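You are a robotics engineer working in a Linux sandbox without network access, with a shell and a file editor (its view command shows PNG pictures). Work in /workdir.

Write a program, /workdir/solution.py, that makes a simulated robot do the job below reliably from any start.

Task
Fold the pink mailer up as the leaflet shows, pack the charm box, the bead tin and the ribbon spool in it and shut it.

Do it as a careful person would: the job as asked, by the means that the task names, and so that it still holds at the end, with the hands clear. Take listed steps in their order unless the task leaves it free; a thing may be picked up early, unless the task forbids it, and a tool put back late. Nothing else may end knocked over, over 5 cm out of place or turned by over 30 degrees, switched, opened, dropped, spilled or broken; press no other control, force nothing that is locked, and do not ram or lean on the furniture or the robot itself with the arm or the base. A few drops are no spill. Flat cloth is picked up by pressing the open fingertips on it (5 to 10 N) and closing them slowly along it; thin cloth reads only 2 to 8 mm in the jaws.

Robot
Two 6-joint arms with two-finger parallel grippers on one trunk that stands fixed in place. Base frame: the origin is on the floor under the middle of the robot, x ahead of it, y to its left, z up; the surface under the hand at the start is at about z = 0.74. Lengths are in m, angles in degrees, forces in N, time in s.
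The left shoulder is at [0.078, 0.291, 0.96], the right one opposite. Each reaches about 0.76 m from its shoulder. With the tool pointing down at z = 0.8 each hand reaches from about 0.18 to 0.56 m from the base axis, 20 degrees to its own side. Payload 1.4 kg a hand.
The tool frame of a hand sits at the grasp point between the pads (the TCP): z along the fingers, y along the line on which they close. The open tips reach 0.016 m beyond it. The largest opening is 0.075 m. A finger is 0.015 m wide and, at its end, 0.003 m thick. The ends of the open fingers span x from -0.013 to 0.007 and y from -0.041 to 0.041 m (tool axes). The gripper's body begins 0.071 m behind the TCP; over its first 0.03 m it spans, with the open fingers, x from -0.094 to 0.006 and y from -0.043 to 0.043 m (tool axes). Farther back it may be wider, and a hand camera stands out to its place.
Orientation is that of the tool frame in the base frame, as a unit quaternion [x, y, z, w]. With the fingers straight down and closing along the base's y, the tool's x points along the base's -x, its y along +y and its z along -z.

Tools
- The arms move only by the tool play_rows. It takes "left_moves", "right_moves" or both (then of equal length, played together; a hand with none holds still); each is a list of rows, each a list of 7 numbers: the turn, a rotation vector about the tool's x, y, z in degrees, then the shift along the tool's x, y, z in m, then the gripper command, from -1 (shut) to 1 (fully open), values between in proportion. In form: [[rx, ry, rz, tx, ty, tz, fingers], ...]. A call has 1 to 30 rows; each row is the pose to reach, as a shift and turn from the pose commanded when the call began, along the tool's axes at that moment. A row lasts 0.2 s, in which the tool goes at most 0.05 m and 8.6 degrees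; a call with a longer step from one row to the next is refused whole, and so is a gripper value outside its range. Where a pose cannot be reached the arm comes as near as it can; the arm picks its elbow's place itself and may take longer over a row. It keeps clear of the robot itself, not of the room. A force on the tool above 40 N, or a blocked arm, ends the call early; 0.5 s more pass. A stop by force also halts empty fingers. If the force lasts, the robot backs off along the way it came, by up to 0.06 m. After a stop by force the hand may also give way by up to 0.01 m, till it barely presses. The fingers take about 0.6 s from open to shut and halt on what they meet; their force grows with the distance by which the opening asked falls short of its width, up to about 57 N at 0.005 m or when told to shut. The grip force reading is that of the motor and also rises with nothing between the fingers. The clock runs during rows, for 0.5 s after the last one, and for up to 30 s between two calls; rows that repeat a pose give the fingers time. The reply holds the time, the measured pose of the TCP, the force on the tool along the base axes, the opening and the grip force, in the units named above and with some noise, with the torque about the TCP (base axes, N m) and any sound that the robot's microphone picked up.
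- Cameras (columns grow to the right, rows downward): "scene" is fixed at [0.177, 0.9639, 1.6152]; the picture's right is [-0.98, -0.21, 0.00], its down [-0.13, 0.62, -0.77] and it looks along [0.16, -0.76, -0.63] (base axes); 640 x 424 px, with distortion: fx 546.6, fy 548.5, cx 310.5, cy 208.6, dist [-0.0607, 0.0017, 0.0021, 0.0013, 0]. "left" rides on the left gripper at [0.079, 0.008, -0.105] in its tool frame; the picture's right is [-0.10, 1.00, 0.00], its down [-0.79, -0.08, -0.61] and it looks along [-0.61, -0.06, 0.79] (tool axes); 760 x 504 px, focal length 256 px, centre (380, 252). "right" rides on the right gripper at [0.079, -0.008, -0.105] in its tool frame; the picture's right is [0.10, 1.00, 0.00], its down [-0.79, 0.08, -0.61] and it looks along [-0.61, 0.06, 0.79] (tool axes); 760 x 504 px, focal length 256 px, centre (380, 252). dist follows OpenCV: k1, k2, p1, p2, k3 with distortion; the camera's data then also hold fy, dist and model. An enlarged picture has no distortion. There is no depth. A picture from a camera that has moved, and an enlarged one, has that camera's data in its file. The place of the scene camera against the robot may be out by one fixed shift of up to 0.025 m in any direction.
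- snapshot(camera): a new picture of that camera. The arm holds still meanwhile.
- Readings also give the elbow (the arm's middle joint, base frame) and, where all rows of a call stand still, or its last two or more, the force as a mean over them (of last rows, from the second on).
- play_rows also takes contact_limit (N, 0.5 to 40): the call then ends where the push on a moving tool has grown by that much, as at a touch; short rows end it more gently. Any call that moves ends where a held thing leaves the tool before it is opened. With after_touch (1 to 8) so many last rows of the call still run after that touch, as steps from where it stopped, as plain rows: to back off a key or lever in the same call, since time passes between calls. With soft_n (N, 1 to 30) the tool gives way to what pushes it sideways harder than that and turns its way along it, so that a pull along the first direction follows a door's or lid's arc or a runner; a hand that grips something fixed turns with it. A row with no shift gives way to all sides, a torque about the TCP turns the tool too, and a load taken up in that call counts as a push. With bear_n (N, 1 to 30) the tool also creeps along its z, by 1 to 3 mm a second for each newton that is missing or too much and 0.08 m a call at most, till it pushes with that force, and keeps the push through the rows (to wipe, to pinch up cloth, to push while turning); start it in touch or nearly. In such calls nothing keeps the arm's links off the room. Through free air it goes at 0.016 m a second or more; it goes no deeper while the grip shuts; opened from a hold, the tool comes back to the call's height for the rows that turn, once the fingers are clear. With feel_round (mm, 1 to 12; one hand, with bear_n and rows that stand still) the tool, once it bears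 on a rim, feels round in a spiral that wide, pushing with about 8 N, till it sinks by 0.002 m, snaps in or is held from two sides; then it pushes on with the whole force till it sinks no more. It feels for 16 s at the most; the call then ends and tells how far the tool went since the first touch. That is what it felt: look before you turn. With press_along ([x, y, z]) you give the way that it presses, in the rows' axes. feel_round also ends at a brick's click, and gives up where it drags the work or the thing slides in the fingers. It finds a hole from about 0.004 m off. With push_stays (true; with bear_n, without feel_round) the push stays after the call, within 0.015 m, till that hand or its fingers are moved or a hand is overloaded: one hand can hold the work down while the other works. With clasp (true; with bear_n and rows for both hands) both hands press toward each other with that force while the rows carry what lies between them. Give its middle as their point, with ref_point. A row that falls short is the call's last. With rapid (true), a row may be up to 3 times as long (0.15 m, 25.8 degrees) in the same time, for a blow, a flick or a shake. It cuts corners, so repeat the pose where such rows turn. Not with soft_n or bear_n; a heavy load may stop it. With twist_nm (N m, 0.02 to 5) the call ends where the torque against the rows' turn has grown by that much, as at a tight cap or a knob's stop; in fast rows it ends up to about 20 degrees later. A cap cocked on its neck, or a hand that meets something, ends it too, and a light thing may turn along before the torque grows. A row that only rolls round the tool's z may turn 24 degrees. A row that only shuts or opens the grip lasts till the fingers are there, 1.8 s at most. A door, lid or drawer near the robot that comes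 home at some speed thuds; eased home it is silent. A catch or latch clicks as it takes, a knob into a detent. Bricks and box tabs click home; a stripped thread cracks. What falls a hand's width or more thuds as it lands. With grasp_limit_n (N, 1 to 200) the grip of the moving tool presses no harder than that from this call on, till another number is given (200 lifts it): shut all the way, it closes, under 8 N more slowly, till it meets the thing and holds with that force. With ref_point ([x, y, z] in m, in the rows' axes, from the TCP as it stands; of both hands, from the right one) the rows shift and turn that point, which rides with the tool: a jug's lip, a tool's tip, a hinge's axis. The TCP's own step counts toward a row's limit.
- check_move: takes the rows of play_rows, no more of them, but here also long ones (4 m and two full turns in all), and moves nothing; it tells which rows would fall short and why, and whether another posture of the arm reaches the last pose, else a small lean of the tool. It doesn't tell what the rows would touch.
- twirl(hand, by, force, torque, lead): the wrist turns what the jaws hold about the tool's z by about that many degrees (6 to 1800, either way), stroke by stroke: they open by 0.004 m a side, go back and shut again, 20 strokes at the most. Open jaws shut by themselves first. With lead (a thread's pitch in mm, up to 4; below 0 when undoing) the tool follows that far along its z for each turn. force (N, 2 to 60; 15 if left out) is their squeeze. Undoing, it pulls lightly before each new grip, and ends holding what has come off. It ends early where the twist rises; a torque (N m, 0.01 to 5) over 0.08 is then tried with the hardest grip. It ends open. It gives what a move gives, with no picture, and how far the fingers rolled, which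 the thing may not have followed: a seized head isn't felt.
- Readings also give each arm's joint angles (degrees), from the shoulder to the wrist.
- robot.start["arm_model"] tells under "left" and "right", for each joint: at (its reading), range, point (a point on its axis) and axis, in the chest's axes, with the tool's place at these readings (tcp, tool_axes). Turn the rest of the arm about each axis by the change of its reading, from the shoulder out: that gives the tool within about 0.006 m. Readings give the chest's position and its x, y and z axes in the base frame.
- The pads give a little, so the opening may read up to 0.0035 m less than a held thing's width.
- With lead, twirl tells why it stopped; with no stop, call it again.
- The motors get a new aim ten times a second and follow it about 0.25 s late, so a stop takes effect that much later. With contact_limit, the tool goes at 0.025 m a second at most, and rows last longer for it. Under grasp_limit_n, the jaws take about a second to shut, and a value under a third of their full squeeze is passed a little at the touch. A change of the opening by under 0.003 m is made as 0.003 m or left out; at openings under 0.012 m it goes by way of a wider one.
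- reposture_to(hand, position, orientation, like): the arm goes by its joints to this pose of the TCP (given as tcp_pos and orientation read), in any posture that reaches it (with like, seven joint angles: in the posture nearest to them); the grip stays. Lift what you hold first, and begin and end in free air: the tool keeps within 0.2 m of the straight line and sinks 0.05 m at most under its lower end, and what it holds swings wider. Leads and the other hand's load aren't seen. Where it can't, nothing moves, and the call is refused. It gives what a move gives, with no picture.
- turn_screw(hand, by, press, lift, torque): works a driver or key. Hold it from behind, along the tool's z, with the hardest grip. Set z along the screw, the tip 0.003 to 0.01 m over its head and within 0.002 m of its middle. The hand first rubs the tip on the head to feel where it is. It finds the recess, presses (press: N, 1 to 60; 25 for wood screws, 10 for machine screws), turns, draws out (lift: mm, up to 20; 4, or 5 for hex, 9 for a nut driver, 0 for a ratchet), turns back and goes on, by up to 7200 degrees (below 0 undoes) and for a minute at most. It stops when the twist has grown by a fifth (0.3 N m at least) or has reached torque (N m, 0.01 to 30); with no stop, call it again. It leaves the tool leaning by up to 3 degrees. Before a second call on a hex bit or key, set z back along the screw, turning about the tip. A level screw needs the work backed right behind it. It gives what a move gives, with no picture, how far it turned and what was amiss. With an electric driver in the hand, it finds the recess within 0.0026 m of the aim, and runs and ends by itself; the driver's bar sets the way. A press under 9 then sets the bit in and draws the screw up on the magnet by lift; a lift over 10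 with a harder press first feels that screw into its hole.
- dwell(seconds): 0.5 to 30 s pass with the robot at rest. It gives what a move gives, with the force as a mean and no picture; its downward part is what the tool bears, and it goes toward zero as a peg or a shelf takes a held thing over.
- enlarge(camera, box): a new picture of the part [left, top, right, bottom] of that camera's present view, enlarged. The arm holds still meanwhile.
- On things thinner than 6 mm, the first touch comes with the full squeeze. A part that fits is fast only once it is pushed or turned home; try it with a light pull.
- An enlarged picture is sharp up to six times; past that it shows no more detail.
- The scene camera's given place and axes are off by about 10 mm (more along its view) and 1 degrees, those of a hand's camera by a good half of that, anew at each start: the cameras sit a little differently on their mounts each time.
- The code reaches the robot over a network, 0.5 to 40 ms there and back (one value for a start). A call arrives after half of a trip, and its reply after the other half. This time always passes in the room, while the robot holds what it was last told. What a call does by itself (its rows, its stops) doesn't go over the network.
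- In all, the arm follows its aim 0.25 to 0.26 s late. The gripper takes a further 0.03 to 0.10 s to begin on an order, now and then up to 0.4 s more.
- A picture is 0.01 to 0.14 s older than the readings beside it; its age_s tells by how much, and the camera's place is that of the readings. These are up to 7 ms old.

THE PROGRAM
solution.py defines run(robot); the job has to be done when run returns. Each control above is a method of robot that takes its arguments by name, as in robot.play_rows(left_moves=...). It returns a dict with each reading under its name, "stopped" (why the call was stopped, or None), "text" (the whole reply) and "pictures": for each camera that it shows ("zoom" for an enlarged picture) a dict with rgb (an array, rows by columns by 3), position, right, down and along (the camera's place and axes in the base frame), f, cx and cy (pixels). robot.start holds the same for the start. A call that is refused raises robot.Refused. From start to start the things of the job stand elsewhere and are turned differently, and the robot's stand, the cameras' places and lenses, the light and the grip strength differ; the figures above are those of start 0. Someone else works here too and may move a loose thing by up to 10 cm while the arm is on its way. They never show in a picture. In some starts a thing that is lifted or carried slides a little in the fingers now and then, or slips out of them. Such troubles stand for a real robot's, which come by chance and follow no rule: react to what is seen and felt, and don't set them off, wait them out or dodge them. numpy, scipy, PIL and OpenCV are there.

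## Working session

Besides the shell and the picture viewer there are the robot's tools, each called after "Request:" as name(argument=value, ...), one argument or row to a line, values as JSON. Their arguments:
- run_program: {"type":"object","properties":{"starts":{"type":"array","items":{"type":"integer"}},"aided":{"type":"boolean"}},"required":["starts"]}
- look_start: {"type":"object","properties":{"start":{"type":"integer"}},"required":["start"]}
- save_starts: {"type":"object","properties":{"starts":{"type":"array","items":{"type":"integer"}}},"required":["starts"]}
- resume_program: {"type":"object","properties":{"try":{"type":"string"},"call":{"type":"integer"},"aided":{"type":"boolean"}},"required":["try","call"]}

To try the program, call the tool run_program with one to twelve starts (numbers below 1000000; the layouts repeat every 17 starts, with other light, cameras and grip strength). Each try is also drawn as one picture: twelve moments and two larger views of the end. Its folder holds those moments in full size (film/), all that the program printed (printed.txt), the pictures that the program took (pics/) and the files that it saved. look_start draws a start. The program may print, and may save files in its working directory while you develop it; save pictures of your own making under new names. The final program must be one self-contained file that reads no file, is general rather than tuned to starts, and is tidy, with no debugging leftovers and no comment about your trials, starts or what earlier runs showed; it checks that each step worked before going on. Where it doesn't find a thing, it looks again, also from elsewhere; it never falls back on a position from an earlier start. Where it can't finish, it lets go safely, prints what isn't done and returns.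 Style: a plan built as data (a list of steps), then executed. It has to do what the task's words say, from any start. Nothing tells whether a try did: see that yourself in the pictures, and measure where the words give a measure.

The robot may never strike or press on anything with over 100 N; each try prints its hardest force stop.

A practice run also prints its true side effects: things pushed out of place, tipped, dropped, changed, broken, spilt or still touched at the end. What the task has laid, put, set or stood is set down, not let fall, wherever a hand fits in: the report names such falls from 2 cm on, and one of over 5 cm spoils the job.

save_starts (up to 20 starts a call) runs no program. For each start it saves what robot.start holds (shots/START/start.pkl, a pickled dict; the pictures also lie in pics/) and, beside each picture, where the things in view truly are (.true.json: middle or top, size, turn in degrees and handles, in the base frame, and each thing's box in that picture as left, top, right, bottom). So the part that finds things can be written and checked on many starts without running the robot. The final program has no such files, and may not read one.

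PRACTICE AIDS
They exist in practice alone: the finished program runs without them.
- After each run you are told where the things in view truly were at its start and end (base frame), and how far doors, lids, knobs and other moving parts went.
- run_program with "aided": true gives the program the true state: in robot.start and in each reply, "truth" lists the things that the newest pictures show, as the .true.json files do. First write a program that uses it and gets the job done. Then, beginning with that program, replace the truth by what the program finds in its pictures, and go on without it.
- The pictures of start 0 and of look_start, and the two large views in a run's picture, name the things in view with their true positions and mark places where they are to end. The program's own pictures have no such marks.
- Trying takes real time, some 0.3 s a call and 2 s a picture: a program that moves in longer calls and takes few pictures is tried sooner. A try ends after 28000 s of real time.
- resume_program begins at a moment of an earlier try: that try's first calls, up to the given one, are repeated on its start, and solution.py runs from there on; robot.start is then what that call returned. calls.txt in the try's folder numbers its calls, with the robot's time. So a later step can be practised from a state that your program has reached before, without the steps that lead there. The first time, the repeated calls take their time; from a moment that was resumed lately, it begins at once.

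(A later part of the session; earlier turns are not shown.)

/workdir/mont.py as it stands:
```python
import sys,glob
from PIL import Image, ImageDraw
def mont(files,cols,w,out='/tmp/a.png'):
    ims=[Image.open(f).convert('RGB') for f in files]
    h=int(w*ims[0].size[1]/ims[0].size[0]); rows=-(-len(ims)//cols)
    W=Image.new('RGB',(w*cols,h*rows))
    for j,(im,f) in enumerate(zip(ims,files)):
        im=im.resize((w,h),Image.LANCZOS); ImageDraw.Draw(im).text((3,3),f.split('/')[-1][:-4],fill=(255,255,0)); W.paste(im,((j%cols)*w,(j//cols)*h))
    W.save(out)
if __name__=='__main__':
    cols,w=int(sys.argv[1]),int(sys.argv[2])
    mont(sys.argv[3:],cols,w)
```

```bash
cd /workdir; ls; ls runs | tail -5; wc -l src/*.py dev/*.py solution.py; cat src/a_geom.py src/b_arm.py src/c_box.py
```

```text
ba0.py
cal0.py
cal1.py
cal2.py
dev
fr.py
geo0.py
lg.sh
mont.py
pics
rect0.py
runs
shots
solution.py
src
start0
t_guess.py
028_start3
029_start3
030_start3
031_start3
032_start3
   96 src/a_geom.py
  216 src/b_arm.py
   53 src/c_box.py
   96 src/c_vision.py
  105 src/d_blank.py
   47 src/e_hands.py
   72 dev/bot.py
   52 dev/dv.py
   22 dev/fit_body.py
   33 dev/fit_body2.py
   23 dev/fit_body3.py
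   42 dev/fit_body4.py
   52 dev/kin.py
   23 dev/layouts.py
  126 dev/plan.py
   56 dev/vis0.py
   35 solution.py
 1149 total
import cv2
import numpy as np
from scipy.ndimage import map_coordinates
from scipy.optimize import least_squares
from scipy.spatial.transform import Rotation

SIDES = ("left", "right")
TABLE = 0.740
X, Y, Z = np.eye(3)


class Trouble(Exception):
    """A step did not come out as it should."""


# ---------------------------------------------------------------- geometry

def unit(v):
    v = np.asarray(v, float)
    return v / np.linalg.norm(v)


def sin(degrees):
    return np.sin(np.radians(degrees))


def cos(degrees):
    return np.cos(np.radians(degrees))


def pose(R=None, p=(0, 0, 0)):
    T = np.eye(4)
    if R is not None:
        T[:3, :3] = R
    T[:3, 3] = p
    return T


def inv(T):
    return pose(T[:3, :3].T, -T[:3, :3].T @ T[:3, 3])


def app(T, points):
    return np.asarray(points, float) @ T[:3, :3].T + T[:3, 3]


def rot(axis, degrees):
    x, y, z = unit(axis)
    K = np.array([[0, -z, y], [z, 0, -x], [-y, x, 0]])
    return np.eye(3) + sin(degrees) * K + (1 - cos(degrees)) * K @ K


def about(point, axis, degrees):
    R = rot(axis, degrees)
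    return pose(R, point - R @ np.asarray(point, float))


def rotvec(R):
    return Rotation.from_matrix(R).as_rotvec()


def nudge(v):
    """The pose of a turn v[:3] (degrees) and a shift v[3:] (mm)."""
    return pose(Rotation.from_rotvec(v[:3], degrees=True).as_matrix(), np.asarray(v[3:]) / 1000)


def frame(z, x):
    """Axes with the given z, and an x as near the given one as may be."""
    z, x = unit(z), np.asarray(x, float)
    x = unit(x - z * (x @ z))
    return np.column_stack([x, np.cross(z, x), z])


def between(A, B, t):
    turn = Rotation.from_rotvec(t * rotvec(A[:3, :3].T @ B[:3, :3])).as_matrix()
    return pose(A[:3, :3] @ turn, A[:3, 3] + t * (B[:3, 3] - A[:3, 3]))


def apart(A, B):
    """Distance and angle between two poses."""
    return np.linalg.norm(A[:3, 3] - B[:3, 3]), np.degrees(np.linalg.norm(rotvec(A[:3, :3].T @ B[:3, :3])))


def on_table(x, y, yaw):
    return pose(rot(Z, yaw), (x, y, TABLE))


def heading(T):
    return np.degrees(np.arctan2(T[1, 0], T[0, 0]))


def downward(p, yaw=0.0, pitch=0.0, roll=0.0):
    """A tool pose with the fingers down, then leant forward (pitch) and to the left (roll), and turned."""
    return pose(rot(Z, yaw) @ rot(Y, -pitch) @ rot(X, roll) @ frame(-Z, -X), p)


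# ---------------------------------------------------------------- arms

JOINTS = [0, 1, 3, 4, 5, 6]
JOINT_LAG = np.array([0.2, 0.75, 0.55, 0.45, 0.45, 0.38])   # degrees by which friction holds each joint back
STIFFNESS = np.array([80, 80, 80, 10, 10, 10])              # N m per radian
MOST_GIVE = (0.114, 18.5)                                   # with more than this (m, degrees) an arm counts as blocked
BACKLASH = np.array([0.16, 0.03, 0.0, 0.0, 0.0, 0.05])      # degrees by which each link trails its motor
# Expected spread of what is calibrated: camera mount, arm base, joint zeros, sag per N m.
SPREAD = np.array([0.8, 0.8, 0.8, 8, 8, 14, 0.3, 0.3, 0.3, 5, 5, 3, 1, 1, 1.5, 2, 1.5, 1, 0.1, 0.15, 0.4, 0.4])


class Arm:
    """Kinematics of one arm, with the difference between where it reads and where it truly is."""

    def __init__(self, start, side):
        model = start["arm_model"][side]
        chest = pose(None, (0, 0, start["chest position"][2]))
        self.side = side
        self.rest = np.array(model["at"])[JOINTS]
        self.limits = np.array(model["range"])[JOINTS]
        self.points = app(chest, np.array(model["point"])[JOINTS])
        self.axes = np.array([unit(a) for a in np.array(model["axis"])[JOINTS]])
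        self.tool = pose(frame(model["tool_axes"][2], model["tool_axes"][0]), app(chest, model["tcp"]))
        self.command = self.reading(start)
        self.given_mount = inv(self.command) @ Picture(start["pictures"][side]).pose
        self.q = self.wanted = self.solve(self.command, self.rest)[0]
        self.lead = np.zeros(6)
        self.push = np.zeros(3)
        self.trailing = np.zeros(6)
        self.opening = start[side + "_gripper_width"]
        self.calibrate(np.zeros(len(SPREAD)))

    def calibrate(self, values):
        self.values = values
        self.mount = self.given_mount @ nudge(values[:6])
        self.base = pose(None, self.points[0]) @ nudge(values[6:12]) @ pose(None, -self.points[0])
        self.zeros = values[12:18]
        self.sag = np.r_[0, values[18:22], 0]

    def reading(self, reply):
        return pose(Rotation.from_quat(reply[self.side + "_orientation"]).as_matrix(), reply[self.side + "_tcp_pos"])

    def chain(self, q):
        """The tool's pose, and a point and the direction of each joint's axis."""
        T, points, axes = np.eye(4), [], []
        for point, axis, turn in zip(self.points, self.axes, q - self.rest):
            points.append(app(T, point))
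            axes.append(T[:3, :3] @ axis)
            T = T @ about(point, axis, turn)
        return T @ self.tool, np.array(points), np.array(axes)

    def solve(self, T, q):
        """Joint angles near q that read as the pose T, and by how much they miss it."""
        q = np.array(q, float)
        for _ in range(30):
            now, points, axes = self.chain(q)
            miss = np.r_[T[:3, 3] - now[:3, 3], 0.2 * rotvec(T[:3, :3] @ now[:3, :3].T)]
            if np.linalg.norm(miss) < 2e-5:
                break
            J = np.vstack([np.cross(axes, now[:3, 3] - points).T, 0.2 * axes.T])
            step = np.linalg.solve(J.T @ J + 1e-5 * np.eye(6), J.T @ miss)
            q += np.degrees(step * min(1, 0.4 / np.abs(step).max()))
            q[2] = np.clip(q[2], 1, 178)
        return q, np.linalg.norm(miss)

    def weight(self, q):
        """The torque that the links' weight puts on each joint."""
        T, points, axes = self.chain(q)
        middles = np.vstack([(points[1:4] + points[2:5]) / 2, app(T, [(-0.044, 0, -0.15), (-0.035, 0, -0.085)])])
        pull = np.outer([1.4, 1.0, 0.45, 0.4, 0.7], -9.8 * Z)
        torques = np.einsum("jlk,jk->jl", np.cross(middles[None] - points[:, None], pull[None]), axes)
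        return (torques * np.triu(np.ones((6, 5)), -1)).sum(1)

    def true_pose(self, q, trailing=0.0, weight=None):
        weight = self.weight(q) if weight is None else weight
        return self.base @ self.chain(q + self.zeros + self.sag * weight - BACKLASH * trailing)[0]

    def joints_for(self, T, near):
        """The readings at which the tool truly has the pose T, and the degrees left to the nearest joint stop."""
        q, miss = self.solve(inv(self.base) @ T, near + self.zeros)
        q = q - self.zeros - self.sag * self.weight(q)
        room = np.minimum(q - self.limits[:, 0], self.limits[:, 1] - q)
        room[2] -= 15
        return q, (room.min() if miss < 1e-3 else -90.0)

    def give(self, q, force):
        """The degrees by which the joints give way when the fingertips push with this force."""
        T, points, axes = self.chain(q)
        return np.degrees(np.cross(axes, app(T, (0, 0, 0.016)) - points) @ force / STIFFNESS)

    def felt(self):
        """The force with which the fingertips push, as the joints' give tells it."""
        T, points, axes = self.chain(self.q)
        levers = np.cross(axes, app(T, (0, 0, 0.016)) - points) / (STIFFNESS * JOINT_LAG)[:, None]
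        return self.push + np.linalg.lstsq(levers, np.radians(self.wanted - self.q) / JOINT_LAG, rcond=None)[0]

    def room(self, T):
        bearing = np.degrees(np.arctan2(*(T[:2, 3] - self.points[0, :2])[::-1]))
        return self.joints_for(T, np.array([bearing * self.axes[0, 2], 30, 100, 50, 90, 0]))[1]

    @property
    def pose(self):
        return self.true_pose(self.q, self.trailing)

    @property
    def aim(self):
        return self.true_pose(self.wanted)


class Rig:
    """The robot, moved in true poses of the tools."""

    def __init__(self, robot):
        self.robot = robot
        self.reply = robot.start
        self.arms = {side: Arm(robot.start, side) for side in SIDES}

    def call(self, name, **arguments):
        reply = getattr(self.robot, name)(**arguments)
        if "clock" in reply:
            self.reply = reply
            for arm in self.arms.values():
                arm.q = arm.solve(arm.reading(reply), np.array(reply[arm.side + "_joint angles"])[JOINTS])[0]
        return reply

    def force(self, side):
        return np.array(self.reply.get(side + "_mean force", self.reply[side + "_contact_force"]))

    def width(self, side):
        return self.reply[side + "_gripper_width"]

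    def plan_rows(self, arm, path, pushes, step):
        """For each row on the way through the poses of path: joints wanted, their lead, the push and the command."""
        rows, last, q, lead, pushed, command = [], arm.aim, arm.wanted, arm.lead, arm.push, arm.command
        for goal, push in zip(path, np.broadcast_to(pushes, (len(path), 3))):
            distance, angle = apart(last, goal)
            change = np.linalg.norm(push - pushed)
            count = int(np.ceil(max((distance + 0.002 * change) / step, (angle + change) / min(6.0, 400 * step), 1e-3)))
            for t in np.arange(1, count + 1) / count:
                new, room = arm.joints_for(between(last, goal, t), q)
                if room < -6:
                    raise Trouble(f"the {arm.side} hand cannot reach {np.round(goal[:3, 3], 3)}")
                force = pushed + t * (push - pushed)
                lead = np.clip(lead + 2 * (new - q), -JOINT_LAG, JOINT_LAG)
                q = new
                force = force / max(1, *np.divide(apart(arm.chain(q)[0], arm.chain(q + arm.give(q, force))[0]), MOST_GIVE))
                before, command = command, arm.chain(q + lead + arm.give(q, force))[0]
                parts = int(max(np.divide(apart(before, command), (0.045, 8)))) + 1
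                rows += [(q, lead, force, between(before, command, (k + 1) / parts)) for k in range(parts)]
            last, pushed = goal, push
        return rows

    def move(self, paths, pushes=None, step=0.03, opening=None, linger=0, **options):
        """Take the hands along their paths (side: poses), pushing as told (side: forces). Tells if it was stopped."""
        plans = {side: self.plan_rows(self.arms[side], np.reshape(path, (-1, 4, 4)), (pushes or {}).get(side, 0.0), step)
                 for side, path in paths.items()}
        count = max(map(len, plans.values())) + linger
        for side, plan in plans.items():
            plan += plan[-1:] * (count - len(plan))
            if opening is not None:
                self.arms[side].opening = opening
        for first in range(0, count, 30):
            parts = {side: plan[first:first + 30] for side, plan in plans.items()}
            moves = {side + "_moves": self.as_rows(self.arms[side], part) for side, part in parts.items()}
            check = self.call("check_move", **moves)["text"]
            if "fall short" in check:
                raise Trouble(check)
            stopped = self.call("play_rows", **moves, **options)["stopped"]
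            for side, part in parts.items():
                self.note_command(self.arms[side], part, stopped)
            if stopped:
                return True
        return False

    @staticmethod
    def as_rows(arm, part):
        fingers = float(np.clip(arm.opening / 0.0375 - 1, -1, 1))
        steps = [inv(arm.command) @ row[-1] for row in part]
        return [[*np.degrees(rotvec(T[:3, :3])).tolist(), *T[:3, 3].tolist(), fingers] for T in steps]

    def note_command(self, arm, part, stopped):
        """After a stop the command lies on the rows' line, as far along as the tool got."""
        if stopped:
            commands = [arm.command] + [row[-1] for row in part]
            line = [between(a, b, t) for a, b in zip(commands, commands[1:]) for t in np.linspace(0, 1, 21)]
            here = arm.reading(self.reply)
            arm.command = min(line, key=lambda T: np.dot(apart(T, here), (1, 0.002)))
            if "the measured one" in self.reply["text"]:
                arm.command = here
            arm.wanted, arm.lead, arm.push = arm.solve(arm.command, arm.q)[0], np.zeros(6), np.zeros(3)
        else:
            arm.wanted, arm.lead, arm.push, arm.command = part[-1]
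        arm.trailing = arm.lead / JOINT_LAG

    def go(self, side, path, push=0.0, **options):
        return self.move({side: path}, {side: push}, **options)

    def shift(self, side, by, **options):
        return self.go(side, pose(None, by) @ self.arms[side].aim, **options)

    def fingers(self, side, opening, **options):
        arm = self.arms[side]
        self.go(side, arm.aim, arm.push, opening=opening, linger=2, **options)
        return self.width(side)

    def look(self, side, box=None):
        """A picture from a hand's camera, with the calibrated pose of that camera."""
        if box is None:
            picture = Picture(self.call("snapshot", camera=side)["pictures"][side])
        else:
            picture = Picture(self.call("enlarge", camera=side, box=box)["pictures"]["zoom"])
        arm = self.arms[side]
        picture.pose = arm.pose @ arm.mount
        return picture


# ---------------------------------------------------------------- the mailer
# Its axes: origin on the table under the middle of its floor, x from the front wall to the lid, y to the left.

CARD = 0.003
SIGN = {"left": 1, "right": -1}


def mirrored(half):
    return half + [(x, -y) for x, y in half[::-1]]


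def make_panels():
    """For each panel: its parent, its crease, and its corners in the flat blank, counter-clockwise."""
    table = [("floor", None, (0, 0), (1, 0), mirrored([(59, 93.3), (-59, 93.3)])),
             ("front wall", "floor", (-59, 0), (-1, 0), mirrored([(-59, 90), (-120.8, 90)])),
             ("back wall", "floor", (59, 0), (1, 0), mirrored([(121.5, 90), (59, 90)])),
             ("lid", "back wall", (122.2, 0), (1, 0), mirrored([(234, 82.3), (122.2, 82.3)])),
             ("tuck flap", "lid", (234, 0), (1, 0), mirrored([(291, 56.8), (286, 69), (272.2, 76.7), (234, 76.7)]))]
    ear = [(61.4, 90), (118.7, 90), (116.8, 118.5), (103, 143.4), (65.4, 143.4)]
    for side, s in SIGN.items():
        for name, parent, crease, corners in (
                ("front ear", "front wall", (-90, 90), [(-x, y) for x, y in ear[::-1]]),
                ("back ear", "back wall", (90, 90), ear),
                ("outer wall", "floor", (0, 93.3), [(-59.8, 93.3), (59.8, 93.3), (59.8, 156.3), (-59.8, 156.3)]),
                ("wall top", side + " outer wall", (0, 156.3), [(-56, 156.3), (56, 156.3), (56, 163.3), (-56, 163.3)]),
                ("inner wall", side + " wall top", (0, 163.3), [(-55.6, 163.3), (55.6, 163.3), (52.8, 222.3), (-52.8, 222.3)]),
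                ("lid wing", "lid", (175, 82.3), [(122.5, 82.3), (227.6, 82.3), (209.4, 134.7), (171.4, 134.7), (153.2, 123.5),
                                                  (137.6, 110.4), (127.2, 96.8)])):
            table.append((f"{side} {name}", parent, (crease[0], s * crease[1]), (0, s), [(x, s * y) for x, y in corners[::s]]))
    return {name: Panel(parent, crease, out, corners) for name, parent, crease, out, corners in table}


class Panel:
    """Its own axes: origin in the middle of its crease, x away from the crease, z out of its inner face."""

    def __init__(self, parent, crease, out, corners):
        self.parent = parent
        self.flat = pose(frame(Z, (*out, 0)), (*np.divide(crease, 1000), CARD / 2))
        self.corners = app(inv(self.flat), np.c_[np.divide(corners, 1000), np.full(len(corners), CARD / 2)])


PANELS = make_panels()


def fold(angles):
    """The pose of each panel in the mailer's axes, with the creases at these angles (0 where none is given)."""
    poses, moved = {}, {None: np.eye(4)}
    for name, panel in PANELS.items():
        poses[name] = moved[panel.parent] @ panel.flat @ pose(rot(Y, -angles.get(name, 0.0)))
        moved[name] = poses[name] @ inv(panel.flat)
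    return poses
```

```bash
cd /workdir; cat src/e_hands.py dev/dv.py solution.py lg.sh
```

```text
# ---------------------------------------------------------------- what the hands can do to the mailer

TIP = (0, 0, 0.016)


class Bench(Rig):
    """The robot at the mailer, whose pose is self.M. Points, directions and forces are given in the mailer's axes."""

    def hand(self, point, z, x, at=TIP):
        """The tool's pose that has its point `at` on `point`, its z along z and its x about along x."""
        R = frame(z, x)
        return self.M @ pose(R, np.asarray(point, float) - R @ at)

    def vec(self, v):
        return np.asarray(v, float) @ self.M[:3, :3].T

    def tip(self, side, at=TIP):
        return app(inv(self.M) @ self.arms[side].pose, at)

    def hold(self, side, point, z, x, force):
        T = self.hand(point, z, x)
        self.go(side, [pose(None, 0.08 * Z) @ T, pose(None, 0.008 * Z) @ T], opening=0)
        self.go(side, T, -3 * Z, step=0.01)
        self.go(side, T, -force * Z, linger=1)

    def unhold(self, side, rise=0.08):
        T = self.arms[side].aim
        self.go(side, [T, pose(None, rise * Z) @ T])

    def drag(self, goal):
        """Press on both inner walls and slide the mailer. The fingers slip a third of the way, so they go farther."""
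        spots = {side: (0, 0.2 * s, CARD) for side, s in SIGN.items()}

        def on(side, M, height=0.0):
            p = app(M, spots[side]) + height * Z
            out = (p - self.arms[side].points[0]) * (1, 1, 0)
            z = -Z + unit(out) * np.interp(np.linalg.norm(out), (0.42, 0.66), (0, 0.9))
            R = frame(z, -out)
            return pose(R, p - R @ TIP)

        M = self.M
        ends = [between(M, goal, t) for t in np.linspace(0, 1.45, 9)[1:]]
        self.move({side: [on(side, M, 0.1), on(side, M, 0.01)] for side in SIDES}, opening=0)
        self.move({side: on(side, M) for side in SIDES}, {side: -5 * Z for side in SIDES}, linger=1)
        pushes = {side: [-5 * Z + 2 * unit(on(side, b)[:3, 3] - on(side, a)[:3, 3]) for a, b in zip([M] + ends, ends)] for side in SIDES}
        self.move({side: [on(side, T) for T in ends] for side in SIDES}, pushes, step=0.015, linger=2)
        self.move({side: [on(side, ends[-1]), on(side, ends[-1], 0.1)] for side in SIDES})
import sys,glob,pickle,os
for _f in sorted(glob.glob('/workdir/src/*.py')): exec(compile(open(_f).read(),_f,'exec'),globals())
np.set_printoptions(suppress=True,linewidth=200)
SH={'front wall':'FW','back wall':'BW','lid':'LID'}
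class Dev(Bench):
    n=0; truth=None
    def call(s,name,**kw):
        r=Bench.call(s,name,**kw); s.n+=1
        if 'truth' in r: s.truth=r['truth']
        if name in('play_rows','reposture_to'):
            for l in r['text'].split('\n'):
                if not l.startswith(('clock','left_','right_','chest','stops so','left joints','right joints')): print('    !',s.n,l[:200].replace('the force on the tool changed by as much as was asked; the commanded pose now lies on the row\'s line, as far along as the tool got','touch'))
        return r
    def __getstate__(s):
        d=dict(s.__dict__); d.pop('robot'); d['reply']={k:v for k,v in d['reply'].items() if k!='pictures'}; return d
    def save(s,name): pickle.dump(s,open(f'state_{name}.pkl','wb')); print(f'== saved {name} at call {s.n}')
    def T(s): return {t['name']:t for t in (s.truth or [])}
    def angs(s):
        sh=lambda n:SH.get(n[12:],''.join(w[0] for w in n.split()[2:]).upper())
        return {sh(n):t['now'] for n,t in sorted(s.T().items()) if 'now' in t}
    def trueM(s):
        m=s.T()['pink mailer']; return on_table(*m['centre'][:2],m['yaw']+90)
    def rep(s,k,tag='',pt=(0,0,.016),only=None):
        a=s.arms[k]; I=inv(s.M); p=app(I@a.pose,pt)*1000; e=app(I@a.aim,pt)*1000-p; m=s.T().get('pink mailer',{'centre':[0,0,0],'yaw':0,'tilt':0})
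        c=app(I,m['centre'])*1000
        print(f'{s.n:3d} {tag:8s}{k[0]}',np.round(p,1),'aim+',np.round(e).astype(int),'F',np.round(-I[:3,:3]@s.force(k),1),'felt',np.round(I[:3,:3]@a.felt(),1),f'w{s.width(k)*1000:.1f}','| box',np.round(c).astype(int),round(m['yaw']+90-heading(s.M)),m['tilt'],' '.join(f'{n}={v:.0f}' for n,v in s.angs().items() if (abs(v)>1.5 if only is None else n in only)))
    def scene(s,half=0.2,at=(0.03,0,0.05)):
        sc=s.sc; pts=sc.project(app(s.M,np.array(at)+half*np.array([(1,0,0),(-1,0,0),(0,1,0),(0,-1,0)])))
        c=pts.mean(0); w=np.abs(pts-c).max(); 
        s.call('enlarge',camera='scene',box=[int(max(0,c[0]-w)),int(max(0,c[1]-w*.66)),int(min(639,c[0]+w)),int(min(423,c[1]+w*.66))])
def quiet(): sys.stdout=open('log.txt','w',buffering=1)
def load(robot,run,name):
    s=pickle.load(open(f'/workdir/runs/{run}/state_{name}.pkl','rb')); s.robot=robot
    for a in s.arms.values(): a.__dict__.setdefault('push',np.zeros(3))
    return s
def tool(M,point,z,x,at=(0,0,.016)):
    R=frame(z,x); return M@pose(R,np.asarray(point,float)-R@at)
def relocate(b,k):
    p=b.look(k); C=fit_flat(p,b.M)
    if C is None: print('   relocate failed'); return b.M
    M=p.pose@inv(C); print('   relocated',np.round(app(inv(b.M),M[:3,3])*1000,1),round(heading(M)-heading(b.M),1)); 
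    b.M=on_table(M[0,3],M[1,3],heading(M)); return b.M
def truthM(b):
    T=b.T(); A=[];B=[]
    for n,p in (('front wall',(-59,0)),('back wall',(59,0)),('left outer wall',(0,93.3)),('right outer wall',(0,-93.3))):
        if 'pink mailer '+n in T: A.append(p);B.append(T['pink mailer '+n]['pivot'][:2])
    A=np.array(A+[(0,0)])/1000;B=np.array(B+[T['pink mailer']['centre'][:2]]); a=A-A.mean(0); c=B-B.mean(0)
    yaw=np.degrees(np.arctan2((a[:,0]*c[:,1]-a[:,1]*c[:,0]).sum(),(a*c).sum())) if len(A)>2 else T['pink mailer']['yaw']+90
    return on_table(*(B.mean(0)-rot(Z,yaw)[:2,:2]@A.mean(0)),yaw)
def sync(b):
    if not hasattr(b,'off'): b.off=b.M@inv(truthM(b))
    b.M=b.off@truthM(b); return b.M
import sys; sys.path.insert(0,'/workdir/dev')
from dv import *
def run(robot):
    quiet(); b=load(robot,'024_start3','held'); b.call('dwell',seconds=0.5); M=sync(b)
    b.unhold('left',0.02); b.hold('left',(.01,.02,.003),(.33,-.22,-.91),(.5,.87,0),16)
    n=np.array([.945,-.328,0]); s=np.cross(Z,n); w=.07; E=np.array([.2172,-.112,0]); HL=b.arms['left'].aim
    t,l,N=5,15,6
    z=(-Z*cos(t)-n*sin(t))*cos(l)+s*sin(l); sg=np.sign(frame(z,-s)[:,1]@n); at=(.005,sg*w/2,.016)
    H=lambda p:b.hand(p,z,-s,at)
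    both=lambda T,f,**k:b.move({'right':T,'left':HL},{'right':b.vec(f),'left':b.vec(-16*Z-0.6*np.array(f)*(1,1,0))},**k)
    b.go('right',[H(E+.01*n+.1*Z),H(E+.007*n+.006*Z)],linger=1,opening=w)
    b.go('right',[H(E+.006*n)]*2,[0*Z,-2*Z],step=.01)
    b.go('right',H(E),b.vec(-3*n-2*Z),step=.01)
    both(H(E),-N*n-4*Z,linger=1); b.rep('right','edge',at)
    arc=lambda a,r,v:np.array([.059+r*cos(a),v,r*sin(a)])
    for a,Nn in ((6,6),(12,6),(20,6),(30,5.3),(40,4.5),(50,3.7),(60,2.8)):
        both(H(arc(a,.157,E[1])),rot(-Y,a)@(-Nn*n+1.4*min(a/24,1)*Z),step=.01); b.rep('right',f'{a}',at)
        if a>10 and b.angs()['LID']<3: return
    zz=lambda l:np.array((0,sin(l),-cos(l)))
    both(b.hand(arc(68,.148,-.11),zz(22),-Y,at),-2*X-Z,step=.01); b.rep('right','slide',at)
    both(b.hand(arc(75,.135,-.104),zz(35),-Y,at),-1.7*X,step=.01); b.rep('right','slide',at)
    both(b.hand(arc(80,.125,-.1),zz(40),-Y,at),-1.5*X,step=.01); b.rep('right','slide',at)
    W=lambda bw,lid,wing=0:fold({'back wall':bw,'lid':lid,'right lid wing':wing})['right lid wing']@inv(PANELS['right lid wing'].flat)
    G=np.array([.188,-.105,0.0015])
    P=lambda bw,la=90:b.hand(app(W(bw,la-bw),G),rot(-Y,la-90)@zz(40),-Y,(0,0,.006))
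    b.go('right',P(72),opening=0,step=.01,linger=3); b.rep('right','pinch'); b.scene(); b.save('pinched')
    if b.angs()['BW']<30: return
    def tang(bw,f): return f*np.array([-sin(bw),0,cos(bw)])
    for bw in (90,100):
        both(P(bw),tang(bw,3),step=.015); b.rep('right',f'bw{bw}')
    b.go('right',P(100),b.vec(tang(100,3)-8*Z)); b.unhold('left'); b.go('left',PARKED['left']); b.rep('right','alone'); b.save('bw100')
    for bw in (110,120,135,150,165,175):
        b.go('right',P(bw),b.vec(tang(bw,4)-8*Z*sin(bw)),step=.015); b.rep('right',f'bw{bw}')
        if b.angs()['LID']>90-bw+35: break
    b.scene()
#!/bin/bash
d=$(ls -d /workdir/runs/* | tail -1); echo $d; cat $d/log.txt | cut -c1-${W:-230}; tail -12 $d/printed.txt | cut -c1-200
if [ -n "$1" ]; then python3 /workdir/mont.py $1 $2 $(ls $d/pics/*_${3:-zoom}.png | grep -v /000_ | tail -${4:-12}); fi
```

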